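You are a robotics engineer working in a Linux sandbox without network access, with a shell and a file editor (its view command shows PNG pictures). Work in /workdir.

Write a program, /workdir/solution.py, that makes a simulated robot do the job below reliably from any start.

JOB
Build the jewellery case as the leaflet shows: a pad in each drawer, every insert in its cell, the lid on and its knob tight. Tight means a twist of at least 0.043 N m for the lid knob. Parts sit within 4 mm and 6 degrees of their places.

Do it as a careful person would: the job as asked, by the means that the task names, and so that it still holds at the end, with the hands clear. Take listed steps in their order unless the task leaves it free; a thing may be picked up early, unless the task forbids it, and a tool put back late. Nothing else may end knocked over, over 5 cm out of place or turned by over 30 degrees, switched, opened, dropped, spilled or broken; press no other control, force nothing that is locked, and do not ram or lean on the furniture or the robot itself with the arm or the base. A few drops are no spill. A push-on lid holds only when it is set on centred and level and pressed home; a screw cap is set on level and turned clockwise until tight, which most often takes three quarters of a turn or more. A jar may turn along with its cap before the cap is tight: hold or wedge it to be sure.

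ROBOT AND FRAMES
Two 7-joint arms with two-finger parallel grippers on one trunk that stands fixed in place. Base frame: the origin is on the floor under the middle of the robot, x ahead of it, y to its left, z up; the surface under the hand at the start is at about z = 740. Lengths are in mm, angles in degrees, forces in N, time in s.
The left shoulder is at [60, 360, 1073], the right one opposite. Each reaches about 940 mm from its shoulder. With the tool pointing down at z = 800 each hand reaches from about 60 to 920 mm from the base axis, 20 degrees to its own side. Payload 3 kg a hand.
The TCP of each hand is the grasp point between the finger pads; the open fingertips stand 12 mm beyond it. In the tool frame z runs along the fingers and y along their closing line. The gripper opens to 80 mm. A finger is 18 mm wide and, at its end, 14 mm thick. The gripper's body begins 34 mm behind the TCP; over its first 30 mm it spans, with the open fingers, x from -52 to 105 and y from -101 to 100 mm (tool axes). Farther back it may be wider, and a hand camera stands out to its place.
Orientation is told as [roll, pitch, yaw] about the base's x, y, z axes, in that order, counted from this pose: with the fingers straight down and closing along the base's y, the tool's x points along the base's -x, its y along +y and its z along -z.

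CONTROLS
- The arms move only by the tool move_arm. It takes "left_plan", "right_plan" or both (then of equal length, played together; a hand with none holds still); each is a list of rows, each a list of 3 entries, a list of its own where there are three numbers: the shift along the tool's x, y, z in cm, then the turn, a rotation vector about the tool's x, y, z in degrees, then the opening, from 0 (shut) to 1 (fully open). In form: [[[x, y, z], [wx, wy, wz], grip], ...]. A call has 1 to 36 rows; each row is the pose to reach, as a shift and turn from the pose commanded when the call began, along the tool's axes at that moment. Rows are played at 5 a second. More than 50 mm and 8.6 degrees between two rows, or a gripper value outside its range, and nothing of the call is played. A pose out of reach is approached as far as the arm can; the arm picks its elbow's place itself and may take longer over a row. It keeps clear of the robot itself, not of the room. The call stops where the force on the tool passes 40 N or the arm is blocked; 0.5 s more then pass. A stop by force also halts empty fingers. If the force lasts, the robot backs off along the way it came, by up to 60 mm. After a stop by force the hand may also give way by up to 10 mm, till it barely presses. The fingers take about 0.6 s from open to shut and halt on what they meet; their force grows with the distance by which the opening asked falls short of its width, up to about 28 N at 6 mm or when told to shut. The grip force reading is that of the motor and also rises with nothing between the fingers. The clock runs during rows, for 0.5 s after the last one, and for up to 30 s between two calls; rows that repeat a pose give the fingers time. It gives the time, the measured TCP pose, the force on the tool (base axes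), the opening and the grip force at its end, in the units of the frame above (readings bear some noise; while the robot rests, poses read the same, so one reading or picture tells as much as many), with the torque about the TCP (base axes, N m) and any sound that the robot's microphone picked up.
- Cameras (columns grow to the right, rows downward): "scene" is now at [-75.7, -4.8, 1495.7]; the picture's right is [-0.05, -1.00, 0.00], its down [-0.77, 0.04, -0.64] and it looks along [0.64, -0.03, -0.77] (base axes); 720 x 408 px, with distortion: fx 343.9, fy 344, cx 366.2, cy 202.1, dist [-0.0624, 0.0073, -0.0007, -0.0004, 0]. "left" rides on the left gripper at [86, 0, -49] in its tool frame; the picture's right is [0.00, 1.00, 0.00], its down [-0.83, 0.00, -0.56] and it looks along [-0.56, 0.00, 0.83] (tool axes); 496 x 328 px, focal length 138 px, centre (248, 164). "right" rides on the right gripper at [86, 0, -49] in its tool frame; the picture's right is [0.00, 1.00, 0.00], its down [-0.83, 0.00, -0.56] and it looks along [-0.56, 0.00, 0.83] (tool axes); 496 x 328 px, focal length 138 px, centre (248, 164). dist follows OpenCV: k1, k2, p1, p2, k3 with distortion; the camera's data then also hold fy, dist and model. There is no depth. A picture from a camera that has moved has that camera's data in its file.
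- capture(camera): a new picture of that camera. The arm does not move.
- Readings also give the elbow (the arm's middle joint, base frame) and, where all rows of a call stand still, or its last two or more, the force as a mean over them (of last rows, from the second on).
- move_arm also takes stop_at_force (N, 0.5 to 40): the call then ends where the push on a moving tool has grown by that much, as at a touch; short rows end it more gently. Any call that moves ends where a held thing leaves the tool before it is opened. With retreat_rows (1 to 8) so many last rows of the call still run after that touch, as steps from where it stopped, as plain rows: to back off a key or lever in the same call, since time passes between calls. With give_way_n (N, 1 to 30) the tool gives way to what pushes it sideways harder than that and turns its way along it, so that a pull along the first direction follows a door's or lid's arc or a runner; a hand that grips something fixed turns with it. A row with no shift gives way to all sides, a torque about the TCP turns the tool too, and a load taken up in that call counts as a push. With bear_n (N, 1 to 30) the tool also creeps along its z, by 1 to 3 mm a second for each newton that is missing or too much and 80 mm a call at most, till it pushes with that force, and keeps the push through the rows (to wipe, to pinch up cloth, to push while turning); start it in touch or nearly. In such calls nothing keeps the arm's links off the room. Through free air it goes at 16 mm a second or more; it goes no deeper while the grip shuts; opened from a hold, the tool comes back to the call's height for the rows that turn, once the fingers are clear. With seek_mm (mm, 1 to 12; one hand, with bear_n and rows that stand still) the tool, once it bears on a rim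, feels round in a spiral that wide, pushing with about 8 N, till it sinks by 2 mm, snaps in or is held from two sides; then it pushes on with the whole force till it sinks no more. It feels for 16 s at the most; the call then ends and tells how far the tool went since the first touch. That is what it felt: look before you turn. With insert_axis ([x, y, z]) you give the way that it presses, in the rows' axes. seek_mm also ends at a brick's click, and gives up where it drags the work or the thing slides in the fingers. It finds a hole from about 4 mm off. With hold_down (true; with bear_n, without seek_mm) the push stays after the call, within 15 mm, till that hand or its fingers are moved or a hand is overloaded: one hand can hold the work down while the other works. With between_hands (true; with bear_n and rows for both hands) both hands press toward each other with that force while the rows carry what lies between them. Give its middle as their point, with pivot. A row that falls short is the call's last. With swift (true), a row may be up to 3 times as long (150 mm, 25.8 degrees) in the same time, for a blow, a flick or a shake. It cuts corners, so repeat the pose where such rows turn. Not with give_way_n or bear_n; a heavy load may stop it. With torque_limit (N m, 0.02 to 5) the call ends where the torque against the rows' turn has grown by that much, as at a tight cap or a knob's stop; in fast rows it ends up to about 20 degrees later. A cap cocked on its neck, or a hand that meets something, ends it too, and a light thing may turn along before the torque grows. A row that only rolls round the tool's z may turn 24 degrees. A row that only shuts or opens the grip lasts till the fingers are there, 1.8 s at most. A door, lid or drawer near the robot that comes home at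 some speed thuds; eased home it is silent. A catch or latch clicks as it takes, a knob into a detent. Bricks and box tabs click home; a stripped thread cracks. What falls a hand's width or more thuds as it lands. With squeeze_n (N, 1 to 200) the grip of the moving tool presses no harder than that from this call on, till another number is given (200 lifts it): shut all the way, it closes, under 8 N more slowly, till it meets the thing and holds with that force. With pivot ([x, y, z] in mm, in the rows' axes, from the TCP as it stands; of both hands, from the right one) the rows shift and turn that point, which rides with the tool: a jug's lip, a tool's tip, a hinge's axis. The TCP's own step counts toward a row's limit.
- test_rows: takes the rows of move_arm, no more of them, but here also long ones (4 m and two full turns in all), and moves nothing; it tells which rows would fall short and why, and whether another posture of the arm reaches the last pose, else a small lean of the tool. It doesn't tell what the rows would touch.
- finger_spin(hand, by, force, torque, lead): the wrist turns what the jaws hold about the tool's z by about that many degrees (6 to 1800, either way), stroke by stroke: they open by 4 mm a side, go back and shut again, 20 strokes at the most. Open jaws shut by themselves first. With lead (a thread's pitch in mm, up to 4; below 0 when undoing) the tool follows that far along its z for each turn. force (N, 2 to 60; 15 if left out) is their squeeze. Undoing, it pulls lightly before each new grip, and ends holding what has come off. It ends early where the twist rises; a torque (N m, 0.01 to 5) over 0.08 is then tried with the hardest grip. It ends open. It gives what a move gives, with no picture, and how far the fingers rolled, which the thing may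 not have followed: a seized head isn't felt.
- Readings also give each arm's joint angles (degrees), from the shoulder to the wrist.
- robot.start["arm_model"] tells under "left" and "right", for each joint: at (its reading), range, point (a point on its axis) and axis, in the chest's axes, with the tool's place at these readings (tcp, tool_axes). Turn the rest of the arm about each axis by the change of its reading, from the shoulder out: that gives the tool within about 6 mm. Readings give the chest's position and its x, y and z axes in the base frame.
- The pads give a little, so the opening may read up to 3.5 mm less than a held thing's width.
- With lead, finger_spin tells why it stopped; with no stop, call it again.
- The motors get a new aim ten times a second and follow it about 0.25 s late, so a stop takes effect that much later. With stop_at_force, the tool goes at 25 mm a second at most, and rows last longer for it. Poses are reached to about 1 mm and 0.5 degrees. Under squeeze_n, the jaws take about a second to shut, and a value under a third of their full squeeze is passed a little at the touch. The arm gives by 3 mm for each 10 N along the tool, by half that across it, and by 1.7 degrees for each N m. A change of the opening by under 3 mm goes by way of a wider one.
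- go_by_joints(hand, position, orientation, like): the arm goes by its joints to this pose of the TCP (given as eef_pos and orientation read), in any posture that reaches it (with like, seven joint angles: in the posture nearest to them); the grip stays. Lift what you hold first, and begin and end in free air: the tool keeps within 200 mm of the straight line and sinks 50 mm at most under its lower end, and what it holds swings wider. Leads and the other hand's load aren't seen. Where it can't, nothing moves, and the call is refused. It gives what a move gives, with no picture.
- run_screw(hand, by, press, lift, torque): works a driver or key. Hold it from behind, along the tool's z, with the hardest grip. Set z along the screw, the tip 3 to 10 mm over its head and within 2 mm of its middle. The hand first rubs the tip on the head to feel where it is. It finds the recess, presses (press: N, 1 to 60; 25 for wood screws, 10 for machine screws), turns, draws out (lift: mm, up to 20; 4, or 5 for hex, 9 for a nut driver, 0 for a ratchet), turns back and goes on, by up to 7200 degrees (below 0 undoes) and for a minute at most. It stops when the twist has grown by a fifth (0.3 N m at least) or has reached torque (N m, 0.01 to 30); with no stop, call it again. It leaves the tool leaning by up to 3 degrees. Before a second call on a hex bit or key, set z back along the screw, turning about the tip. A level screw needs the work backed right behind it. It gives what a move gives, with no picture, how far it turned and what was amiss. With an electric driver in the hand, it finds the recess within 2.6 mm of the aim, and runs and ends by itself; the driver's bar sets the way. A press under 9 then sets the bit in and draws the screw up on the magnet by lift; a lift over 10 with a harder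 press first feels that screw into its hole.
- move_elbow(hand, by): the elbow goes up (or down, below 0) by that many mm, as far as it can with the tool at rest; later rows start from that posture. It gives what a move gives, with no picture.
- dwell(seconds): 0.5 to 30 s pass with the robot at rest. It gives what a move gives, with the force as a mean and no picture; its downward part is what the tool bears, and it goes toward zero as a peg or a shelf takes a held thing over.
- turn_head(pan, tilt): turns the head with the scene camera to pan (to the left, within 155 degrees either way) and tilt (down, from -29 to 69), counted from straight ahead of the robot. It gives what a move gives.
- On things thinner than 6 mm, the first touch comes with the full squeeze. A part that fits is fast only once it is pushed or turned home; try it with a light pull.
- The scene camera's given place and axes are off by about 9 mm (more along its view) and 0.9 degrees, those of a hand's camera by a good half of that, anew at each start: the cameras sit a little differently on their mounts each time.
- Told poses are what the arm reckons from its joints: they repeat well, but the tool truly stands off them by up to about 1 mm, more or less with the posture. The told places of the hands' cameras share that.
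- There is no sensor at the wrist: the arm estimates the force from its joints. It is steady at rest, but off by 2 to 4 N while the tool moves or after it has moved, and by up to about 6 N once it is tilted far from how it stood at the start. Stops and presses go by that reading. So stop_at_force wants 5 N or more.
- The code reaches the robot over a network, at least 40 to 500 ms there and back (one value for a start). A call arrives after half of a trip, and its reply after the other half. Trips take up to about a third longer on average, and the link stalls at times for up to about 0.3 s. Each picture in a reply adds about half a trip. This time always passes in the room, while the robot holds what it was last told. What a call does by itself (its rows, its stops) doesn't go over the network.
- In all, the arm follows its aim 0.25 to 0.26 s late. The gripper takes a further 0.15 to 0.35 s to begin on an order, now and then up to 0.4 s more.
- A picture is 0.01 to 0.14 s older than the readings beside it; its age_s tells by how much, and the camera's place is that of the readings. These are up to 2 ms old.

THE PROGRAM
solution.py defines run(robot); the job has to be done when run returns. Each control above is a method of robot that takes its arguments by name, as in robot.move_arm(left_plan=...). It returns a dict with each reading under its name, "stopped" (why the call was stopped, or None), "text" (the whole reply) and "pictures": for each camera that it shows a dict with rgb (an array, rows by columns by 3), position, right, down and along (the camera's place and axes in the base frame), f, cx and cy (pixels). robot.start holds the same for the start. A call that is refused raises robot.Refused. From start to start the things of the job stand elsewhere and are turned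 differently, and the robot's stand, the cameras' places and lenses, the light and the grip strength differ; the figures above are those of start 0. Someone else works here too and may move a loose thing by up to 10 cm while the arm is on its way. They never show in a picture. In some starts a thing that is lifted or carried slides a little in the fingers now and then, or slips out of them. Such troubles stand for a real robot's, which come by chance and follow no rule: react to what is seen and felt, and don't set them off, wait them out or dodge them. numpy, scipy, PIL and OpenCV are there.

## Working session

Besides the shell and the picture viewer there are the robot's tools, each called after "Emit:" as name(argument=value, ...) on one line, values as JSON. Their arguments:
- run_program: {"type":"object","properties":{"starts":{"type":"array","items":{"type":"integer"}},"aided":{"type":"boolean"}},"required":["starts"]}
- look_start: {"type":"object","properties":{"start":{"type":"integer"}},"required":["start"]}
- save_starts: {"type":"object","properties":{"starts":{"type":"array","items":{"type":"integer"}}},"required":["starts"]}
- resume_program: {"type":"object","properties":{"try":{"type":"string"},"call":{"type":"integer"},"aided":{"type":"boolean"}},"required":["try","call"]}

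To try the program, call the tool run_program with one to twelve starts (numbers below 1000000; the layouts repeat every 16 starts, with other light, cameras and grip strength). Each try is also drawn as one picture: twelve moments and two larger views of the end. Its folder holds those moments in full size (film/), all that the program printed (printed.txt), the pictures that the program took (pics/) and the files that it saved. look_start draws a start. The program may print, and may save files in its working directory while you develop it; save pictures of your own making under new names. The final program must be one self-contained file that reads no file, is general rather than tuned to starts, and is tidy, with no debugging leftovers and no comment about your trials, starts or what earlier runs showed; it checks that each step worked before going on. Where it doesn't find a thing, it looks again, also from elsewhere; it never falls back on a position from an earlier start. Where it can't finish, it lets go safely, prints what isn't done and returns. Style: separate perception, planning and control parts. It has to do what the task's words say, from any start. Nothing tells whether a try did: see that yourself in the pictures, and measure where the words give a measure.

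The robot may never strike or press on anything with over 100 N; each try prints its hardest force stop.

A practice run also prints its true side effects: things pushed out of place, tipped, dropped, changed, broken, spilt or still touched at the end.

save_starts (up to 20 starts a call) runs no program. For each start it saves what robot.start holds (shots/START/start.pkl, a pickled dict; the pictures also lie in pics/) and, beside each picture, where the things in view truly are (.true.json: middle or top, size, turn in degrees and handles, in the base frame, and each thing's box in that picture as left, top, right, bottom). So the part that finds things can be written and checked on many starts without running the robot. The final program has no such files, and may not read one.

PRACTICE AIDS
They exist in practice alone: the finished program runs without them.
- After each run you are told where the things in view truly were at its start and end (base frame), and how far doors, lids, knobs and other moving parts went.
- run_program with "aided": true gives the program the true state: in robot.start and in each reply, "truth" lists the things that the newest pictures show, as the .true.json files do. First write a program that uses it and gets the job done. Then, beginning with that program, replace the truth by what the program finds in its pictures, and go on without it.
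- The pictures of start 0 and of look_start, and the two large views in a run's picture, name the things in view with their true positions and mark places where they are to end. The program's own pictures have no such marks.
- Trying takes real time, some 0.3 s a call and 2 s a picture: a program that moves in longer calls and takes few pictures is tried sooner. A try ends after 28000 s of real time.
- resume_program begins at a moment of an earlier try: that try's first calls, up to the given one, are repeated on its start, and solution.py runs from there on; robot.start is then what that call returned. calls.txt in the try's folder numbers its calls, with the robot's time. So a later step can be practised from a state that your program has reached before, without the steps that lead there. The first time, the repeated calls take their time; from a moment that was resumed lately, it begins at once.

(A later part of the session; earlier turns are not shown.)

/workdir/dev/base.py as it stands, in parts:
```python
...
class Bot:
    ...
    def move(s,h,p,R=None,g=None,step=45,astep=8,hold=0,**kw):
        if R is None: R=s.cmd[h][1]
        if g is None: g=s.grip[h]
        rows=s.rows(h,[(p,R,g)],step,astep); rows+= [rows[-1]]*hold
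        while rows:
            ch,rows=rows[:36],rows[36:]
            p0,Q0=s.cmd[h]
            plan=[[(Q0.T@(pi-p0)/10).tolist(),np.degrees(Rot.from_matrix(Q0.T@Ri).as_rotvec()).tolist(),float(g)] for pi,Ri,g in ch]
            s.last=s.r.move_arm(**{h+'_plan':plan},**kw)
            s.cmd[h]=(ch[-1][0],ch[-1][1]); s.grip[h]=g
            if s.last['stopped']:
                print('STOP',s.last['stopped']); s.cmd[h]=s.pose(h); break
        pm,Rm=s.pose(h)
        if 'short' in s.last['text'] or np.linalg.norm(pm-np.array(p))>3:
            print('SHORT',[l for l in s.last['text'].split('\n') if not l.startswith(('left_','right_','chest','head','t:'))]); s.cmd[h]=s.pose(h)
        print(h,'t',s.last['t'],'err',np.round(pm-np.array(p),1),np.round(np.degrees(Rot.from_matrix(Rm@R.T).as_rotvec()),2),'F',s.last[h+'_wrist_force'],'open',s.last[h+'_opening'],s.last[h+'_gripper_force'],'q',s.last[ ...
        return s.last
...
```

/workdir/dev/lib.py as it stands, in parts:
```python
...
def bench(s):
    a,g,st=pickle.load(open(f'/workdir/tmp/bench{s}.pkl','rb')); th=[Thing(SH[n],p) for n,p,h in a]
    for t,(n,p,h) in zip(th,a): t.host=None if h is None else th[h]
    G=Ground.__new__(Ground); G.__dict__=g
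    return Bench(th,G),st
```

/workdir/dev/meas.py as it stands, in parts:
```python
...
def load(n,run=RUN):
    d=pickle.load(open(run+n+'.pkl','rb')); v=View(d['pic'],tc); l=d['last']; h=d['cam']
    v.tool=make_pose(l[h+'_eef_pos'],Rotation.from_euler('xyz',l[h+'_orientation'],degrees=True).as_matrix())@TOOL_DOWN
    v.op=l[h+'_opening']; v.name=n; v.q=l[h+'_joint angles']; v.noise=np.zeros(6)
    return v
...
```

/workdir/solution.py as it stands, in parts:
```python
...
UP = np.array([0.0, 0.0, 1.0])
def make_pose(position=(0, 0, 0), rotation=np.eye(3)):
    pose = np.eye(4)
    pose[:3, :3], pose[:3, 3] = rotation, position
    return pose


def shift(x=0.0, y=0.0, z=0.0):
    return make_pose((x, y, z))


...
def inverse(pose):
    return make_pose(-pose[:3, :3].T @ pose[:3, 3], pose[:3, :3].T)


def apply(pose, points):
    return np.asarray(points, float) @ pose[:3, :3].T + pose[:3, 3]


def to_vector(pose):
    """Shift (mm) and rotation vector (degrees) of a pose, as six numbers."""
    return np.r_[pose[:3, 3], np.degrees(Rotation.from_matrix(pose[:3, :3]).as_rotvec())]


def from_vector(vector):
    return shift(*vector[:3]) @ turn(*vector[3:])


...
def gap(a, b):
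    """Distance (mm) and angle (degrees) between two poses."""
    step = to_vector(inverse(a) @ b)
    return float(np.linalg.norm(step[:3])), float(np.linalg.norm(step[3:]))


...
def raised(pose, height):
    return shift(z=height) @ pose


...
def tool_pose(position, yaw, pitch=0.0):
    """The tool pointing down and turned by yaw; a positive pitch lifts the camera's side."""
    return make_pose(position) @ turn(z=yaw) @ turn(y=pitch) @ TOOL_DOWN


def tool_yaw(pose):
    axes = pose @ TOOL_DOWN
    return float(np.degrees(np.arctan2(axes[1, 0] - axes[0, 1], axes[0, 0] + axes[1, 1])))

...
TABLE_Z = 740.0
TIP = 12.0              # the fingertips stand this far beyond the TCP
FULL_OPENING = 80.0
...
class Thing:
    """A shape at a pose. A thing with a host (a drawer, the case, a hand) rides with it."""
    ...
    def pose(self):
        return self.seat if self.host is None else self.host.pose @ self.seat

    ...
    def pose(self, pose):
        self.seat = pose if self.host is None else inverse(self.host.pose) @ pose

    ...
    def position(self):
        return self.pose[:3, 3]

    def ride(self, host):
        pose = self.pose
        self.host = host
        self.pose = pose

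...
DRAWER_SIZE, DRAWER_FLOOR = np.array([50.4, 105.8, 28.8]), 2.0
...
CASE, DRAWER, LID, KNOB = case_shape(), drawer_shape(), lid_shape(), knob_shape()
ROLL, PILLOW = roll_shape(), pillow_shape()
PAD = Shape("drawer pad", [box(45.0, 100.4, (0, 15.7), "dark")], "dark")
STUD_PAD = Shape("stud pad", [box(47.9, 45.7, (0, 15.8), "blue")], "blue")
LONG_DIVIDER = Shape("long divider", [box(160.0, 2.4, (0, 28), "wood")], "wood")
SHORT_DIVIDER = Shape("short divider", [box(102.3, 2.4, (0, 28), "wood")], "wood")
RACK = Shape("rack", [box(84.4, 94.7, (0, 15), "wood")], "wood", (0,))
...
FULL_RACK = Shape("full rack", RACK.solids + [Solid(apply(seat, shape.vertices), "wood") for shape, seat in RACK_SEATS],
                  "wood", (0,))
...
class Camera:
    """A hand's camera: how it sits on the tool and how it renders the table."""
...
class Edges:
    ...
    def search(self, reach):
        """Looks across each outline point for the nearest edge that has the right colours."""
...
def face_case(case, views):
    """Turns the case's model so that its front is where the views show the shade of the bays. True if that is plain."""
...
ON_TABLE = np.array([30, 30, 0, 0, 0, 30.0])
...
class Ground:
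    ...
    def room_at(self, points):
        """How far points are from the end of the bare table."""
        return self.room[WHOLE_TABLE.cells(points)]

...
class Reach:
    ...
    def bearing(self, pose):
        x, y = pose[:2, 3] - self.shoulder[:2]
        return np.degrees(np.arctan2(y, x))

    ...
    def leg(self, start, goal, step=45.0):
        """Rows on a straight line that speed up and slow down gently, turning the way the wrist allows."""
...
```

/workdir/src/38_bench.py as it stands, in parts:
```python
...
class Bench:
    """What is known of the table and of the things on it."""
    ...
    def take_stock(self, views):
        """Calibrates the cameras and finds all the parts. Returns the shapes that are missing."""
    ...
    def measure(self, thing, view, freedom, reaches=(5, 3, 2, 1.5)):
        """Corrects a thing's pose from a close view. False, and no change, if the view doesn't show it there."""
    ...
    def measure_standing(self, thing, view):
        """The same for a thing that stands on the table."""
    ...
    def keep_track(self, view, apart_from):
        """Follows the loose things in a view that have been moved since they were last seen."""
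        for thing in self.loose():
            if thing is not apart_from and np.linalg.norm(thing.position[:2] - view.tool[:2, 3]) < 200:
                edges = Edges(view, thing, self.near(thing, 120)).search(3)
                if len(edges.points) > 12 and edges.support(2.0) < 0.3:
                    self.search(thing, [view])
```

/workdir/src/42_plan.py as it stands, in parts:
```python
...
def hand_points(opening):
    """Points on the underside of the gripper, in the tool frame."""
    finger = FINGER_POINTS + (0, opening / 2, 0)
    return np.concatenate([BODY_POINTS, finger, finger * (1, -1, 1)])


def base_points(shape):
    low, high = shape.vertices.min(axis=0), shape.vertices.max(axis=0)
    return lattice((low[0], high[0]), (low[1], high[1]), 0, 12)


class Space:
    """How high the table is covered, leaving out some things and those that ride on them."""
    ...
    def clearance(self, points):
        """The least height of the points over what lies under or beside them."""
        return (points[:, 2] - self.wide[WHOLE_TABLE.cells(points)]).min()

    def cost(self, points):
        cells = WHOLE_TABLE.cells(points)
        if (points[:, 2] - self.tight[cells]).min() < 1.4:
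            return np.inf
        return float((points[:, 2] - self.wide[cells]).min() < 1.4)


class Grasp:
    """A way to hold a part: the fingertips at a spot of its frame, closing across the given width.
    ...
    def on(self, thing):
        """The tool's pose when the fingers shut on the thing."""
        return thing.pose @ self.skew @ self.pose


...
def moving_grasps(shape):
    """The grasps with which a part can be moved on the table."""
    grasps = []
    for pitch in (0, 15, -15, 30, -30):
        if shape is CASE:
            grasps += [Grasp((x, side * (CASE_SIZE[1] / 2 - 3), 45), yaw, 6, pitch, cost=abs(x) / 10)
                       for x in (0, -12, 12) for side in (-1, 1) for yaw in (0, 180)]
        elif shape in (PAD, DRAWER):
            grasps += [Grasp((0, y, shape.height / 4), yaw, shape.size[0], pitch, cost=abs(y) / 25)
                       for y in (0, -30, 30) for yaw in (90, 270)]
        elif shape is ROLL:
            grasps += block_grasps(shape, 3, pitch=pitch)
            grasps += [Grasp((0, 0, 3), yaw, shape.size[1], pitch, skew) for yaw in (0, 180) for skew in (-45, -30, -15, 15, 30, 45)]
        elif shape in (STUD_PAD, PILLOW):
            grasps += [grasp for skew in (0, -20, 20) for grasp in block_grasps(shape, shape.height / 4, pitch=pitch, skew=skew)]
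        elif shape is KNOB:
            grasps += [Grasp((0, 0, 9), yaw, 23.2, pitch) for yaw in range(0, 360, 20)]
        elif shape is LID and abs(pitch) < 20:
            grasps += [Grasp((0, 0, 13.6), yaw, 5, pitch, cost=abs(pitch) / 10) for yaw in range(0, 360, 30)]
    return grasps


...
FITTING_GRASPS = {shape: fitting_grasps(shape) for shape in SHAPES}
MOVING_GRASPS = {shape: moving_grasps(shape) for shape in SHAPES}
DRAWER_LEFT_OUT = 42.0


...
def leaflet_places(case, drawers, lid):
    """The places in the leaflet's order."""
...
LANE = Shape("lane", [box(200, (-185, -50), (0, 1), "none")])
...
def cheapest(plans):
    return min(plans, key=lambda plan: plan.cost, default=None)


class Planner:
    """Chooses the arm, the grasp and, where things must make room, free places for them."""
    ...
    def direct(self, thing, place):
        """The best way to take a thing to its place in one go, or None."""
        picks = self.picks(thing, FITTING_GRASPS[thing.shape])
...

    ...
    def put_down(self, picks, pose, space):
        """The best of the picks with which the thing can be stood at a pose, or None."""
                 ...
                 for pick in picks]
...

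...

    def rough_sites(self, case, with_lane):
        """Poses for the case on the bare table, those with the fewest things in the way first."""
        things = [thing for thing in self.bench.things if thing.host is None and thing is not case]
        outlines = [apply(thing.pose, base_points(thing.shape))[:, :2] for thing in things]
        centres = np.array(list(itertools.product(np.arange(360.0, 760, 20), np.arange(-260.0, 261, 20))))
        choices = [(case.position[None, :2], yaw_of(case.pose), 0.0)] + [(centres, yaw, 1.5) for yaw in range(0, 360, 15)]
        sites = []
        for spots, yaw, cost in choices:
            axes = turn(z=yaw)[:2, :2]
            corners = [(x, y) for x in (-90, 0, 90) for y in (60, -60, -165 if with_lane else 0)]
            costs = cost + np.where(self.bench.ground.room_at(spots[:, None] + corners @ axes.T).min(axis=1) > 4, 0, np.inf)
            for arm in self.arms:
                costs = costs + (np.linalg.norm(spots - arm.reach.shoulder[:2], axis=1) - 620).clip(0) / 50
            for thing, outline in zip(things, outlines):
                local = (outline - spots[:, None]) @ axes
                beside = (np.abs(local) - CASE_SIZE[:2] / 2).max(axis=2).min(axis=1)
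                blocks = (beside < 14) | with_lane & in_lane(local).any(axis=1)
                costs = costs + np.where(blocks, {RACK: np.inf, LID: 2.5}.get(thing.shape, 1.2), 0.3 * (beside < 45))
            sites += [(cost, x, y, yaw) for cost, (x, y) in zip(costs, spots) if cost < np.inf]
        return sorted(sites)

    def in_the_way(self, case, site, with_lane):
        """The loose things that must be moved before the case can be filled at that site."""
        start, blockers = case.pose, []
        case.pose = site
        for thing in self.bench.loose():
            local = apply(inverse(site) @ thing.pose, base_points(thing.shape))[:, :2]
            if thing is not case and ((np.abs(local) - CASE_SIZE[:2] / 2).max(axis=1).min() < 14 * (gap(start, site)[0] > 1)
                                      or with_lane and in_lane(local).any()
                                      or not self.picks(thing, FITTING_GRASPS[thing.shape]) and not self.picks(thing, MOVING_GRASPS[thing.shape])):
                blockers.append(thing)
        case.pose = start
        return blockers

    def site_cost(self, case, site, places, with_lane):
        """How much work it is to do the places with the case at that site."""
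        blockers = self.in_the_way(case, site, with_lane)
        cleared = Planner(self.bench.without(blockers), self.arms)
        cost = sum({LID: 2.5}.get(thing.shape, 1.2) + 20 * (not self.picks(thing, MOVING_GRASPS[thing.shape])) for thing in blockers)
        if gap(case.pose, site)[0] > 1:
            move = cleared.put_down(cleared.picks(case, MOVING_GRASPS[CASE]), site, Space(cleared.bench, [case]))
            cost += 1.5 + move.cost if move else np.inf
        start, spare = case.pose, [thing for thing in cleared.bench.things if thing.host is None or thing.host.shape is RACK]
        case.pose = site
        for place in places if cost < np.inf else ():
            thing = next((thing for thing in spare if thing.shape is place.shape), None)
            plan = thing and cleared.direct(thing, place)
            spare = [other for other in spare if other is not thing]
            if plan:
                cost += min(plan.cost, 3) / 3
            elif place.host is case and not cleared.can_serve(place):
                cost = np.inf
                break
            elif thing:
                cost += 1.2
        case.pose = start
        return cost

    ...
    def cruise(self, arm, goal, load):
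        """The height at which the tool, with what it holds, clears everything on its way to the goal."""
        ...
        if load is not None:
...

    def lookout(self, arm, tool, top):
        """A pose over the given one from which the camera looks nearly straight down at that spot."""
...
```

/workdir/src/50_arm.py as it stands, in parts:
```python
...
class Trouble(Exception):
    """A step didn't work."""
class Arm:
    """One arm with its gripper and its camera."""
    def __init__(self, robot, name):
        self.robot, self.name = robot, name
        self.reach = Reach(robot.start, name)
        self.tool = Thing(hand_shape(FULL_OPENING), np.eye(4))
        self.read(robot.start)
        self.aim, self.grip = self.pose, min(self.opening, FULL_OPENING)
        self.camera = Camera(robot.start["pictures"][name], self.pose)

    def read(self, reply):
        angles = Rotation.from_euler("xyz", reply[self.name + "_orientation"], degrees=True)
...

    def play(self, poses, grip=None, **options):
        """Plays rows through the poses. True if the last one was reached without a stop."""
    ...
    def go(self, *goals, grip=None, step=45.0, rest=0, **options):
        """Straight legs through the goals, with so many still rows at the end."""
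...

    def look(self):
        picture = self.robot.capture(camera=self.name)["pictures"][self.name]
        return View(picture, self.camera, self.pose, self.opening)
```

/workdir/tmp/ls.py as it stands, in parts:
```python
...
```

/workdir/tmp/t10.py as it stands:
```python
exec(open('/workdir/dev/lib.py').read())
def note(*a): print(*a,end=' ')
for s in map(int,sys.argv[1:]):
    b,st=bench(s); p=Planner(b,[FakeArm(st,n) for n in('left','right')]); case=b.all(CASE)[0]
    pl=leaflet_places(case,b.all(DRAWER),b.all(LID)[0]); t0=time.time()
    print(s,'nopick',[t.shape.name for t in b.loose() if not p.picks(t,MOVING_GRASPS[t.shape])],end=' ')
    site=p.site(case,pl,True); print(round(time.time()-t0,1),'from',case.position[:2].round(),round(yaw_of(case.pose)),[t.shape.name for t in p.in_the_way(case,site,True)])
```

```bash
cd /workdir; python - <<'E'
s=open('/workdir/src/42_plan.py').read()
s=s.replace('''                       for y in (0, -30, 30) for yaw in (90, 270)]
''','''                       for y in (0, -20, 20, -38, 38) for yaw in (90, 270)]
            if shape is DRAWER:
                grasps += [Grasp((0, DRAWER_SIZE[1] / 2 - 0.9, 19), yaw, 1.8, pitch, cost=2) for yaw in (0, 180)]
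''')
s=s.replace('''DRAWER_LEFT_OUT = 42.0
''','''DRAGS = {shape: [Grasp((0, 0, shape.height), yaw, 0, pitch) for yaw in range(0, 360, 30) for pitch in (0, 15, -15)]
         for shape in (PAD, STUD_PAD, PILLOW)}
DRAWER_LEFT_OUT = 42.0
''')
s=s.replace('''    def rough_sites(self''','''    def drag(self, thing):
        """A way to draw a flat thing with the shut fingertips to where it can be picked up, or None."""
        picks, start, space = self.picks(thing, DRAGS.get(thing.shape, []))[:6], thing.pose, Space(self.bench, [thing])
        outline, best = apply(start, base_points(thing.shape)) + (0, 0, 2), None
        for heading in np.radians(np.arange(0, 360, 20)) if picks else ():
            for distance in range(10, 130, 10):
                step = shift(distance * np.cos(heading), distance * np.sin(heading))
                plan = self.put_down(picks, step @ start, space)
                if not plan or space.cost(apply(step, outline)) == np.inf or self.bench.ground.room_at(apply(step, outline)).min() < 3:
                    break
                thing.pose = plan.goal
                after = self.picks(thing, MOVING_GRASPS[thing.shape], space)
                if after and (best is None or plan.cost + after[0].cost + distance / 100 < best.cost):
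                    best = plan._replace(cost=plan.cost + after[0].cost + distance / 100)
        thing.pose = start
        return best

    def movable(self, thing):
        return bool(self.picks(thing, MOVING_GRASPS[thing.shape]) or self.drag(thing))

    def rough_sites(self''')
s=s.replace('''or not self.picks(thing, FITTING_GRASPS[thing.shape]) and not self.picks(thing, MOVING_GRASPS[thing.shape])):''','''or not self.picks(thing, FITTING_GRASPS[thing.shape] + DRAGS.get(thing.shape, []))
                                      and not self.picks(thing, MOVING_GRASPS[thing.shape])):''')
s=s.replace("20 * (not self.picks(thing, MOVING_GRASPS[thing.shape]))","20 * (not self.movable(thing))")
open('/workdir/src/42_plan.py','w').write(s)
s=open('/workdir/src/50_arm.py').read()
s=s.replace('''        self.camera = Camera(robot.start["pictures"][name], self.pose)
''','''        self.camera = Camera(robot.start["pictures"][name], self.pose)
        self.load, self.parked = None, False
''')
s=s.replace('''    def look(self):''','''    def arrive(self, goal, run_up, points):
        """Comes to the goal by way of the run-up, and again with a corrected aim while the joints'
        friction leaves the points (in the tool frame) off to the side."""
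        aim, direction = goal, run_up / np.linalg.norm(run_up)
        for _ in range(5):
            if not self.go(make_pose(run_up) @ aim, aim, step=10, rest=3):
                return False
            error = apply(self.pose, points) - apply(goal, points)
            note("arrive", np.abs(error).max(axis=0))
            if np.abs(error - np.outer(error @ direction, direction)).max() < 0.3:
                break
            aim = aim @ inverse(self.pose) @ goal
        return True

    def feel(self, move, force=7.0, step=3.0):
        """Shifts the tool, stopping at a touch. Returns by how much it fell short."""
        start, length = self.aim, np.linalg.norm(move)
        before, count = self.pose[:3, 3], int(np.ceil(length / step))
        self.play([make_pose(move * k / count) @ start for k in range(1, count + 1)], stop_at_force=force)
        note("feel", move, self.pose[:3, 3] - before, self.force, self.reply["stopped"])
        return length - (self.pose[:3, 3] - before) @ move / length

    def set_grip(self, opening):
        self.play([self.aim], opening)

    def look(self):''')
open('/workdir/src/50_arm.py','w').write(s)
E
python tmp/t10.py 1 4 6 7
cat > src/60_build.py <<'E'


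SURVEY = [(600, 200, 960, 70, -10), (620, 130, 1020, 0, 15), (620, 400, 1020, 0, 15), (600, 250, 960, -90, 0), (600, 230, 960, -180, 10)]


class Builder:
    """Does the steps of the job."""

    def __init__(self, robot):
        self.robot, self.bench = robot, Bench()
        self.arms = [Arm(robot, "left"), Arm(robot, "right")]
        self.planner = Planner(self.bench, self.arms)
        self.case, self.places = None, []

    # ------------------------------------------------------------------------------------- moving

    def park(self, arm):
        if not arm.parked:
            spot = shift(400, arm.reach.side * 540, 1050)
            yaw = tool_yaw(arm.aim) - arm.reach.bearing(arm.aim) + arm.reach.bearing(spot)
            self.travel(arm, tool_pose(spot[:3, 3], yaw), parking=True)
            arm.parked = True

    def travel(self, arm, goal, grip=None, parking=False, rest=0):
        """Takes the tool to the goal over everything on the table."""
        for other in self.arms:
            if other is not arm and not parking:
                self.park(other)
        arm.parked = False
        level = self.planner.cruise(arm, goal, arm.load) if self.bench.ground else 0
        way = [raised(pose, level - pose[2, 3]) for pose in (arm.aim, goal) if pose[2, 3] < level - 0.5]
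        if not arm.go(*way, goal, grip=grip, rest=rest):
            raise Trouble(f"the {arm.name} arm didn't get there: {arm.reply['stopped']}")

    # ------------------------------------------------------------------------------------ looking

    def survey(self):
        views = []
        for arm in self.arms:
            for x, y, z, yaw, pitch in SURVEY:
                self.travel(arm, tool_pose((x, arm.reach.side * y, z), arm.reach.side * yaw, pitch), FULL_OPENING, rest=3)
                views.append(arm.look())
        missing = self.bench.take_stock(views)
        if missing:
            raise Trouble("not found: " + ", ".join(shape.name for shape in missing))
        self.case = self.bench.all(CASE)[0]
        for side in (1, -1):
            if not face_case(self.case, views):
                views += self.side_view(side)
        face_case(self.case, views)
        self.places = leaflet_places(self.case, self.bench.all(DRAWER), self.bench.all(LID)[0])

    def side_view(self, side):
        """A slanting view of one of the case's long sides, if an arm can get one."""
        space, points = Space(self.bench), hand_points(FULL_OPENING)
        for distance, yaw, arm in itertools.product((90, 50), (0, 45, -45), self.arms):
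            tool = self.case.pose @ tool_pose((0, side * (55 + distance), 130), yaw - side * 90)
            if arm.reach.cost(tool) < np.inf and space.clearance(apply(tool, points)) > 15:
                self.travel(arm, tool, rest=3)
                return [arm.look()]
        return []

    def look_down(self, arm, tool, top, grip=None):
        self.travel(arm, self.planner.lookout(arm, tool, top), grip, rest=3)
        return arm.look()

    def check_standing(self, thing, view):
        """Measures a thing on the table anew, and searches round about if it has gone."""
        if not (self.bench.measure_standing(thing, view) or self.bench.search(thing, [view])):
            raise Trouble(f"the {thing.shape.name} isn't where it was")
        self.bench.keep_track(view, thing)

    # ------------------------------------------------------------------------------------ handling

    def pick(self, plan):
        """Picks the thing up. False if it turns out to stand otherwise than planned for."""
        arm, thing, grasp = plan.arm, plan.thing, plan.grasp
        expected = thing.pose
        view = self.look_down(arm, grasp.on(thing), thing.position[2] + thing.shape.height, max(grasp.opening, 40))
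        if thing.host is None:
            self.check_standing(thing, view)
        else:
            self.bench.measure(thing.host, view, ON_TABLE)
            self.bench.measure(thing, view, (2, 1, 0, 0.5, 0, 1))
        distance, angle = gap(expected, thing.pose)
        if distance > 6 or angle > 8:
            return False
        goal, depth = grasp.on(thing), thing.shape.height - grasp.tips + 6
        self.travel(arm, raised(goal, depth), grasp.opening, rest=1)
        if arm.feel(goal[:3, 3] - arm.pose[:3, 3], 8, 5) > 2.5:
            raise Trouble(f"the fingers landed on something at the {thing.shape.name}")
        arm.set_grip(0)
        note("grip", thing, arm.opening, grasp.width, arm.reply[arm.name + "_gripper_force"])
        if not grasp.width - min(5, grasp.width - 0.5) < arm.opening < grasp.width + 2:
            raise Trouble(f"the fingers missed the {thing.shape.name}")
        offset = to_vector(inverse(goal) @ arm.pose) * (1, 0, 1, 0, 1, 0)
        thing.host, thing.seat, arm.load = arm.tool, inverse(grasp.pose @ from_vector(offset)), thing
        return True

    def let_go(self, arm, host, extra=7):
        thing, arm.load = arm.load, None
        thing.ride(host)
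        arm.set_grip(arm.opening + extra)

    def stand(self, plan):
        """Stands the held thing on the table."""
        arm, thing = plan.arm, plan.thing
        goal = plan.goal @ inverse(thing.seat)
        self.travel(arm, raised(goal, 10))
        arm.feel(-10.3 * UP)
        self.let_go(arm, None, 10)
        thing.pose = plan.goal
        arm.go(raised(arm.aim, thing.shape.height - plan.grasp.tips + 12))

    def drag(self, plan):
        arm, thing = plan.arm, plan.thing
        start = thing.pose
        self.check_standing(thing, self.look_down(arm, plan.grasp.on(thing), TABLE_Z + thing.shape.height, 0))
        if gap(start, thing.pose)[0] > 6:
            return
        self.travel(arm, raised(plan.grasp.on(thing), 6))
        arm.feel(-9 * UP, 5, 2)
        move = make_pose(plan.goal[:3, 3] - thing.position)
        arm.play(arm.reach.leg(arm.aim, move @ arm.aim, 8), bear_n=5)
        note("drag", arm.pose[:3, 3], arm.force, arm.reply["stopped"])
        arm.aim = arm.pose
        thing.pose = move @ thing.pose
        arm.go(raised(arm.aim, 15))

    def move_aside(self, thing, reserved, onward):
        for _ in range(4):
            plan = self.planner.move_aside(thing, reserved, onward)
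            note("aside", thing, plan and (plan.cost, plan.arm.name, plan.goal[:2, 3]))
            if plan is None:
                plan = self.planner.drag(thing)
                if plan is None:
                    break
                self.drag(plan)
            elif self.pick(plan):
                return self.stand(plan)
        raise Trouble(f"the {thing.shape.name} can't be moved")

    def put_in(self, plan, place):
        arm, thing, host = plan.arm, plan.thing, place.host
        entry, release = place.way(plan.grasp, plan.goal)
        view = self.look_down(arm, host.pose @ entry @ plan.grasp.pose, host.position[2] + place.rim)
        base = host.host or host
        if not self.bench.measure(base, view, (30, 30, 0.3, 0, 0, 30)):
            raise Trouble(f"the {base.shape.name} isn't where it was")
        if base is not host:
            self.bench.measure(host, view, (2, 2, 0.3, 0, 0, 1))
        seat = thing.seat
        self.bench.measure(thing, view, (3, 3, 3, 3, 3, 3), (4, 2.5, 1.5))
        thing.seat = seat
        self.bench.measure(thing, view, (1, 1, 0.03, 0.02, 0.02, 1), (2.5, 1.5))
        goal = host.pose @ entry @ inverse(thing.seat)
        move = (host.pose @ release - host.pose @ entry)[:3, 3]
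        run_up = -12 * move / np.linalg.norm(move)
        self.travel(arm, make_pose(run_up) @ goal)
        arm.arrive(goal, run_up, apply(thing.seat, thing.shape.vertices))
        if thing.shape is KNOB:
            arm.feel(move - 8 * UP, 6, 1.5)
            for _ in range(3):
                arm.read(self.robot.finger_spin(hand=arm.name, by=720, force=15, torque=0.06, lead=0.8))
                note("spin", arm.pose[:3, 3], [line for line in arm.reply["text"].split("\n") if not line.startswith(("left_", "right_", "chest", "head"))])
                arm.aim, arm.grip = arm.pose, arm.opening
                if arm.reply["stopped"]:
                    break
        else:
            arm.feel(move - (3 * UP if thing.shape in (LID, LONG_DIVIDER, SHORT_DIVIDER) else 0), 7, 2.5)
        self.let_go(arm, host)
        thing.seat = plan.goal
        if thing.shape is DRAWER:
            self.push_home(arm, thing)
        arm.go(raised(arm.aim, 30))
        view = self.look_down(arm, arm.aim, host.position[2] + place.rim, 60)
        self.bench.measure(base, view, (30, 30, 0.3, 0, 0, 30))
        self.bench.measure(thing, view, (3, 3, 3, 3, 3, 3), (4, 2.5, 1.5))
        thing.seat = plan.goal
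        place.part = thing

    def push_home(self, arm, drawer):
        front = drawer.pose @ tool_pose((0, -DRAWER_SIZE[1] / 2 - 10.6, 22 + TIP + 1), 90, -8)
        back = drawer.pose[:3, 1] * -(DRAWER_LEFT_OUT + 20)
        arm.go(raised(arm.aim, 20))
        arm.go(raised(make_pose(back) @ front, 20), grip=0, rest=3)
        arm.go(make_pose(back) @ front)
        arm.feel(-back * (1 + 0.5 / np.linalg.norm(back)), 8, 5)
        arm.go(make_pose(back / 8) @ arm.aim)

    # ------------------------------------------------------------------------------------- the job

    def set_up_case(self):
        case, places = self.case, [place for place in self.places if place.part is None]
        with_lane = any(place.shape is DRAWER for place in places)
        site = self.planner.site(case, places, with_lane)
        if site is None:
            raise Trouble("there is no room for the case")
        stays = gap(site, case.pose)[0] < 1
        for thing in self.planner.in_the_way(case, site, with_lane):
            def onward():
                start, case.pose = case.pose, site
                place = next(place for place in places if place.shape is thing.shape)
                plan = self.planner.direct(thing, place)
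                case.pose = start
                return plan
            self.move_aside(thing, [Thing(CASE_ROOM, site)] + [Thing(LANE, site)] * with_lane, onward)
        while not stays:
            plan = self.planner.put_down(self.planner.picks(case, MOVING_GRASPS[CASE]), site, Space(self.bench, [case]))
            if self.pick(plan):
                return self.stand(plan)

    def fill(self, place):
        for _ in range(6):
            spare = [thing for thing in self.bench.all(place.shape) if thing.host is None or thing.host.shape is RACK]
            plan = cheapest(filter(None, (self.planner.direct(thing, place) for thing in spare)))
            note("fill", place.name, plan and (plan.cost, plan.arm.name, plan.thing.position))
            if plan is None:
                reserved = [Thing(CASE_ROOM, self.case.pose)] + [Thing(LANE, self.case.pose)] * (place.shape in (PAD, DRAWER))
                self.move_aside(spare[0], reserved, lambda: self.planner.direct(spare[0], place))
            elif self.pick(plan):
                return self.put_in(plan, place)

    def build(self):
        if self.case is None:
            self.survey()
            checkpoint(self)
        if not any(place.part for place in self.places):
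            self.set_up_case()
            checkpoint(self)
        for place in self.places:
            if place.part is None:
                self.fill(place)
                checkpoint(self)
        for arm in self.arms:
            self.park(arm)


def run(robot):
    Builder(robot).build()
E
sed -i 's|^LANE = Shape.*|&\nCASE_ROOM = Shape("room round the case", [box(*(CASE_SIZE[:2] + 50), (0, 1), "none")])|' src/42_plan.py
cat > dev/debug.py <<'E'


# ---- development only
import pickle, os, sys, types, io, time, traceback
np.set_printoptions(precision=2, suppress=True, linewidth=200)
_S = dict(calls=0, t=0, looks=0, bench=None)
_log = open("log.txt", "w")
_SHAPES = {s.name: s for s in (CASE, LID, KNOB, FULL_RACK, DRAWER, PAD, ROLL, STUD_PAD, PILLOW, RACK, LONG_DIVIDER, SHORT_DIVIDER)}


def _fmt(a):
    if isinstance(a, Thing): return a.shape.name
    if isinstance(a, View): return "v%d" % getattr(a, "n", -1)
    if isinstance(a, (float, np.floating)): return "%.2f" % a
    if isinstance(a, (tuple, list)): return "(" + ",".join(_fmt(b) for b in a) + ")"
    return str(a)


def note(*a):
    _log.write("[%d %.0f] " % (_S["calls"], _S["t"]) + " ".join(_fmt(b) for b in a) + "\n"); _log.flush()
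    if isinstance(a[-1], View) and hasattr(a[-1], "n"):
        pickle.dump([(t.shape.name, t.pose) for t in _S["bench"].things], open("look%03d.after" % a[-1].n, "wb"))


class _Proxy:
    def __init__(self, robot): self._r, self.start = robot, robot.start
    def __getattr__(self, name):
        def call(**kw):
            reply = getattr(self._r, name)(**kw)
            _S["calls"] += 1; _S["t"] = reply.get("t", _S["t"]); _S["reply"] = reply
            if reply.get("stopped") and name != "finger_spin" and "stop_at_force" not in kw: note("STOPPED", reply["stopped"])
            extra = [l for l in reply["text"].split("\n") if l.lower().startswith(("sound", "heard", "micro"))]
            if extra: note("SOUND", *extra)
            return reply
        return call


_look = Arm.look
def _dev_look(self):
    view = _look(self); view.n = _S["looks"]; _S["looks"] += 1
    things = [(t.shape.name, t.pose) for t in _S["bench"].things]
    pickle.dump(dict(pic=_S["reply"]["pictures"][self.name], pose=self.pose, op=self.opening, arm=self.name, cam=dict(self.camera.__dict__),
                     things=things, call=_S["calls"], truth=_S["reply"].get("truth")), open("look%03d.pkl" % view.n, "wb"))
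    return view
Arm.look = _dev_look


class _P(pickle.Pickler):
    def persistent_id(self, o):
        if isinstance(o, _Proxy): return "robot"
        if isinstance(o, Shape) and o.name in _SHAPES: return o.name
        if isinstance(o, type) and globals().get(o.__name__) is o and o.__module__ == __name__: return "class " + o.__name__


def checkpoint(builder):
    note("CHECKPOINT")
    for arm in builder.arms: arm.reply = {k: v for k, v in arm.reply.items() if k != "pictures"}
    _P(open("state%d.pkl" % _S["calls"], "wb")).dump((builder, _S["calls"], _S["looks"]))


def run(robot):
    robot = _Proxy(robot)
    if "arm_model" not in robot.start or robot.start["t"] > 0:
        class U(pickle.Unpickler):
            def persistent_load(self, i): return robot if i == "robot" else globals()[i[6:]] if i.startswith("class ") else _SHAPES[i]
        builder, _S["calls"], _S["looks"] = U(open(open("/workdir/tmp/resume.txt").read().strip(), "rb")).load()
    else:
        builder = Builder(robot)
    _S["bench"] = builder.bench
    t0 = time.process_time()
    try:
        globals().get("experiment", Builder.build)(builder)
    except Exception:
        note("EXC", traceback.format_exc()); print(traceback.format_exc()[-600:])
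    note("cpu", time.process_time() - t0)
E
cat > mk.sh <<'E'
#!/bin/bash
cd /workdir; cat src/*.py dev/debug.py $@ > solution.py; python -c "
import py_compile;py_compile.compile('solution.py',doraise=True)"; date
E
chmod +x mk.sh; ./mk.sh
```

```text
1 nopick [] site 14 6.603550958432597 (array([640., 100.]), 150.0) 2.0 from [712.  83.] -131 []
4 nopick ['drawer pad'] site 14 10.509097555389806 (array([520., 120.]), 29.999999999999996) 2.0 from [ 707. -215.] -1 ['drawer', 'drawer pad']
6 nopick ['drawer pad'] site 14 6.4 (array([445.47, -11.73]), 106.02590374379233) 1.9 from [445. -12.] 106 ['drawer pad']
7 nopick ['drawer pad'] site 14 11.589284667205732 (array([560.,  40.]), 75.0) 2.1 from [663. -49.] -179 ['drawer']
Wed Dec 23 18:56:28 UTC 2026
```

Emit:
run_program(starts=[5,6,2])

```text
start 5: the program ran to its end; ended at 103 s after 38 calls; force stops 0; side effects: jc pillow1 is still touched; picture: runs/008_start5/film.png
truly, at the start (base frame, mm): jewellery case middle [768.0, 106.0, 774.0], turned 85.0 degrees; small drawer middle [622.0, 205.0, 755.0], turned 72.0 degrees; drawer pad middle [699.0, 403.0, 748.0], turned 44.0 degrees; small drawer middle [493.0, 295.0, 755.0], turned -92.0 degrees; drawer pad middle [754.0, 275.0, 748.0], turned 133.0 degrees; small drawer middle [533.0, 371.0, 755.0], turned -86.0 degrees; drawer pad middle [598.0, 50.0, 748.0], turned 111.0 degrees; long divider middle [520.0, 527.0, 759.0], turned 9.0 degrees; short divider middle [525.0, 496.0, 759.0], turned 9.0 degrees; short divider middle [530.0, 464.0, 759.0], turned 9.0 degrees; ring roll middle [518.0, -250.0, 748.0], turned 162.0 degrees; ring roll middle [804.0, -367.0, 748.0], turned 136.0 degrees; ring roll middle [553.0, -70.0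, 748.0], turned -113.0 degrees; watch pillow middle [463.0, 112.0, 753.0], turned 49.0 degrees; stud pad middle [481.0, -96.0, 748.0], turned -39.0 degrees; watch pillow middle [491.0, -176.0, 753.0], turned -168.0 degrees
truly, at the end (base frame, mm): jewellery case middle [768.0, 106.0, 774.0], turned 85.0 degrees; small drawer middle [622.0, 205.0, 755.0], turned 72.0 degrees; drawer pad middle [699.0, 403.0, 748.0], turned 44.0 degrees; small drawer middle [493.0, 295.0, 755.0], turned -92.0 degrees; drawer pad middle [754.0, 275.0, 748.0], turned 133.0 degrees; small drawer middle [533.0, 371.0, 755.0], turned -86.0 degrees; drawer pad middle [611.0, -146.0, 748.0], turned 150.0 degrees; long divider middle [520.0, 527.0, 759.0], turned 9.0 degrees; short divider middle [525.0, 496.0, 759.0], turned 9.0 degrees; short divider middle [530.0, 464.0, 759.0], turned 9.0 degrees; ring roll middle [518.0, -250.0, 748.0], turned 162.0 degrees; ring roll middle [804.0, -367.0, 748.0], turned 136.0 degrees; ring roll middle [553.0, -70.0, 748.0], turned -113.0 degrees; watch pillow middle [462.0, 112.0, 753.0], turned 48.0 degrees; stud pad middle [481.0, -96.0, 748.0], turned -39.0 degrees; watch pillow middle [491.0, -176.0, 753.0], turned -168.0 degrees
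~~~~~^^^^^^^^^
  File "solution.py", line 1545, in build
    self.set_up_case()
    ~~~~~~~~~~~~~~~~^^
  File "solution.py", line 1523, in set_up_case
    self.move_aside(thing, [Thing(CASE_ROOM, site)] + [Thing(LANE, site)] * with_lane, onward)
    ~~~~~~~~~~~~~~~^^^^^^^^^^^^^^^^^^^^^^^^^^^^^^^^^^^^^^^^^^^^^^^^^^^^^^^^^^^^^^^^^^^^^^^^^^^
  File "solution.py", line 1455, in move_aside
    elif self.pick(plan):
         ~~~~~~~~~^^^^^^
  File "solution.py", line 1411, in pick
    raise Trouble(f"the fingers missed the {thing.shape.name}")
<run_path>.Trouble: the fingers missed the watch pillow

start 6: the program ran to its end; ended at 674 s after 340 calls; force stops 0; side effects: jc pillow2 is still touched; picture: runs/008_start6/film.png
truly, at the start (base frame, mm): jewellery case middle [446.0, -12.0, 774.0], turned 106.0 degrees; small drawer middle [431.0, 162.0, 755.0], turned -113.0 degrees; drawer pad middle [711.0, 87.0, 748.0], turned -172.0 degrees; small drawer middle [488.0, 281.0, 755.0], turned -129.0 degrees; drawer pad middle [606.0, -8.0, 748.0], turned -26.0 degrees; small drawer middle [364.0, 307.0, 755.0], turned -179.0 degrees; drawer pad middle [617.0, 228.0, 748.0], turned 35.0 degrees; long divider middle [477.0, 461.0, 759.0], turned 4.0 degrees; short divider middle [479.0, 429.0, 759.0], turned 4.0 degrees; short divider middle [482.0, 397.0, 759.0], turned 4.0 degrees; ring roll middle [393.0, -412.0, 748.0], turned 84.0 degrees; ring roll middle [639.0, -435.0, 748.0], turned -37.0 degrees; ring roll middle [342.0, -295.0, 748.0], turned -150.0 degrees; watch pillow middle [464.0, -214.0, 753.0], turned -133.0 degrees; stud pad middle [704.0, -14.0, 748.0], turned 80.0 degrees; watch pillow middle [377.0, -211.0, 753.0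], turned 128.0 degrees
truly, at the end (base frame, mm): jewellery case middle [445.0, -13.0, 774.0], turned 106.0 degrees; long divider middle [445.0, -13.0, 793.0], turned -74.0 degrees; short divider middle [452.0, -38.0, 793.0], turned -164.0 degrees; short divider middle [438.0, 12.0, 793.0], turned -164.0 degrees; watch pillow middle [464.0, -214.0, 753.0], turned -133.0 degrees; stud pad middle [454.0, 45.0, 787.0], turned 107.0 degrees; watch pillow middle [377.0, -210.0, 753.0], turned 127.0 degrees; stud pad middle [470.0, -5.0, 787.0], turned 106.0 degrees; window lid middle [589.0, -224.0, 750.0], turned -80.0 degrees; lid knob middle [446.0, -334.0, 751.0], turned -121.0 degrees; yellow t-shirt middle [460.0, -638.0, 773.0], its own corners (two of the hem, then the upper outer ends) [[440.0, -687.0, 746.0], [445.0, -621.0, 745.0], [439.0, -553.0, 745.0], [497.0, -704.0, 745.0]], the middle of its top edge [474.0, -583.0, 765.0], 20% lying open; carton tray middle [564.0, -640.0, 775.0], turned -90.0 degrees; yellow t-shirt middle [669.0, -641.0, 773.0], its own corners (two of the hem, then the upper outer ends) [[689.0, -593.0, 746.0], [684.0, -659.0, 745.0], [690.0, -727.0, 745.0], [631.0, -576.0, 745.0]], the middle of its top edge [654.0, -696.0, 765.0], 20% lying open
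Traceback (most recent call last):
  File "solution.py", line 1628, in run
    globals().get("experiment", Builder.build)(builder)
    ~~~~~~~~~~~~~~~~~~~~~~~~~~~~~~~~~~~~~~~~~~^^^^^^^^^
  File "solution.py", line 1549, in build
    self.fill(place)
    ~~~~~~~~~^^^^^^^
  File "solution.py", line 1537, in fill
    elif self.pick(plan):
         ~~~~~~~~~^^^^^^
  File "solution.py", line 1411, in pick
    raise Trouble(f"the fingers missed the {thing.shape.name}")
<run_path>.Trouble: the fingers missed the watch pillow

start 2: the program ran to its end; ended at 79 s after 28 calls; force stops 0; side effects: jc drawer1 broken; jc drawer1 is still touched; picture: runs/008_start2/film.png
truly, at the start (base frame, mm): jewellery case middle [752.0, 15.0, 774.0], turned 171.0 degrees; small drawer middle [496.0, 66.0, 755.0], turned 115.0 degrees; drawer pad middle [630.0, 166.0, 748.0], turned -90.0 degrees; small drawer middle [501.0, 194.0, 755.0], turned -88.0 degrees; drawer pad middle [575.0, -124.0, 748.0], turned 152.0 degrees; small drawer middle [539.0, 297.0, 755.0], turned -97.0 degrees; drawer pad middle [802.0, 175.0, 748.0], turned 140.0 degrees; long divider middle [667.0, 429.0, 759.0], turned -3.0 degrees; short divider middle [665.0, 397.0, 759.0], turned -3.0 degrees; short divider middle [663.0, 365.0, 759.0], turned -3.0 degrees; ring roll middle [449.0, -491.0, 748.0], turned -78.0 degrees; ring roll middle [767.0, -393.0, 748.0], turned -104.0 degrees; ring roll middle [441.0, -195.0, 748.0], turned 121.0 degrees; watch pillow middle [607.0, -427.0, 753.0], turned 170.0 degrees; stud pad middle [451.0, -35.0, 748.0], turned 33.0 degrees; watch pillow middle [547.0, -255.0, 753.0], turned -99.0 degrees
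truly, at the end (base frame, mm): jewellery case middle [752.0, 15.0, 774.0], turned 171.0 degrees; small drawer middle [497.0, 67.0, 755.0], turned 115.0 degrees; drawer pad middle [630.0, 166.0, 748.0], turned -90.0 degrees; small drawer middle [501.0, 194.0, 755.0], turned -88.0 degrees; drawer pad middle [575.0, -124.0, 748.0], turned 152.0 degrees; small drawer middle [539.0, 297.0, 755.0], turned -97.0 degrees; drawer pad middle [802.0, 175.0, 748.0], turned 140.0 degrees; long divider middle [667.0, 429.0, 759.0], turned -3.0 degrees; short divider middle [665.0, 397.0, 759.0], turned -3.0 degrees; short divider middle [663.0, 365.0, 759.0], turned -3.0 degrees; ring roll middle [449.0, -491.0, 748.0], turned -78.0 degrees; ring roll middle [767.0, -393.0, 748.0], turned -104.0 degrees; ring roll middle [441.0, -195.0, 748.0], turned 121.0 degrees; watch pillow middle [607.0, -427.0, 753.0], turned 170.0 degrees; stud pad middle [451.0, -35.0, 748.0], turned 33.0 degrees; watch pillow middle [547.0, -255.0, 753.0], turned -99.0 degrees
~~~~~~~~~~~^^^^^^^^^
  File "solution.py", line 1545, in build
    self.set_up_case()
    ~~~~~~~~~~~~~~~~^^
  File "solution.py", line 1523, in set_up_case
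    self.move_aside(thing, [Thing(CASE_ROOM, site)] + [Thing(LANE, site)] * with_lane, onward)
    ~~~~~~~~~~~~~~~^^^^^^^^^^^^^^^^^^^^^^^^^^^^^^^^^^^^^^^^^^^^^^^^^^^^^^^^^^^^^^^^^^^^^^^^^^^
  File "solution.py", line 1455, in move_aside
    elif self.pick(plan):
         ~~~~~~~~~^^^^^^
  File "solution.py", line 1411, in pick
    raise Trouble(f"the fingers missed the {thing.shape.name}")
<run_path>.Trouble: the fingers missed the drawer
```

```bash
cd /workdir && ls && ls runs | tail -20 && wc -l src/*.py dev/*.py && cat runs/008_start2/log.txt | tail -60
```

```text
__pycache__
dev
mk.sh
pics
runs
shots
solution.py
src
start0
tmp
005_start0
005_start2
005_start3
005_start4
005_start5
005_start6
005_start7
005_start8
006_start0
006_start1
006_start2
006_start3
006_start4
006_start5
006_start6
006_start7
007_start5
008_start2
008_start5
008_start6
   131 src/10_geometry.py
   125 src/20_models.py
   256 src/30_vision.py
   229 src/35_find.py
    82 src/38_bench.py
    51 src/40_reach.py
   362 src/42_plan.py
    80 src/50_arm.py
   240 src/60_build.py
    56 dev/base.py
    75 dev/debug.py
    21 dev/e1.py
    40 dev/e2.py
    18 dev/e3.py
    20 dev/e4.py
    18 dev/e5.py
    28 dev/lib.py
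    47 dev/m0.py
    76 dev/meas.py
    22 dev/vis.py
  1977 total
[22 42] CHECKPOINT
[22 42] site 14 8.27 ([580.  40.],135.00)
[22 42] aside drawer (2.64,left,[745. 275.])
[25 74] standing drawer 0.64 [-0.04 -0.24 -0.   -0.   -0.   -0.17] v10
[27 77] feel [  0.38  -0.01 -27.8 ] [  0.3   0.1 -27.8] [ 1.7 -0.4 -0.1] None
[28 79] SOUND heard: crack
[28 79] grip drawer 32.50 50.40 32.20
[28 79] EXC Traceback (most recent call last):
  File "solution.py", line 1628, in run
    globals().get("experiment", Builder.build)(builder)
    ~~~~~~~~~~~~~~~~~~~~~~~~~~~~~~~~~~~~~~~~~~^^^^^^^^^
  File "solution.py", line 1545, in build
    self.set_up_case()
    ~~~~~~~~~~~~~~~~^^
  File "solution.py", line 1523, in set_up_case
    self.move_aside(thing, [Thing(CASE_ROOM, site)] + [Thing(LANE, site)] * with_lane, onward)
    ~~~~~~~~~~~~~~~^^^^^^^^^^^^^^^^^^^^^^^^^^^^^^^^^^^^^^^^^^^^^^^^^^^^^^^^^^^^^^^^^^^^^^^^^^^
  File "solution.py", line 1455, in move_aside
    elif self.pick(plan):
         ~~~~~~~~~^^^^^^
  File "solution.py", line 1411, in pick
    raise Trouble(f"the fingers missed the {thing.shape.name}")
<run_path>.Trouble: the fingers missed the drawer

[28 79] cpu 24.71
```

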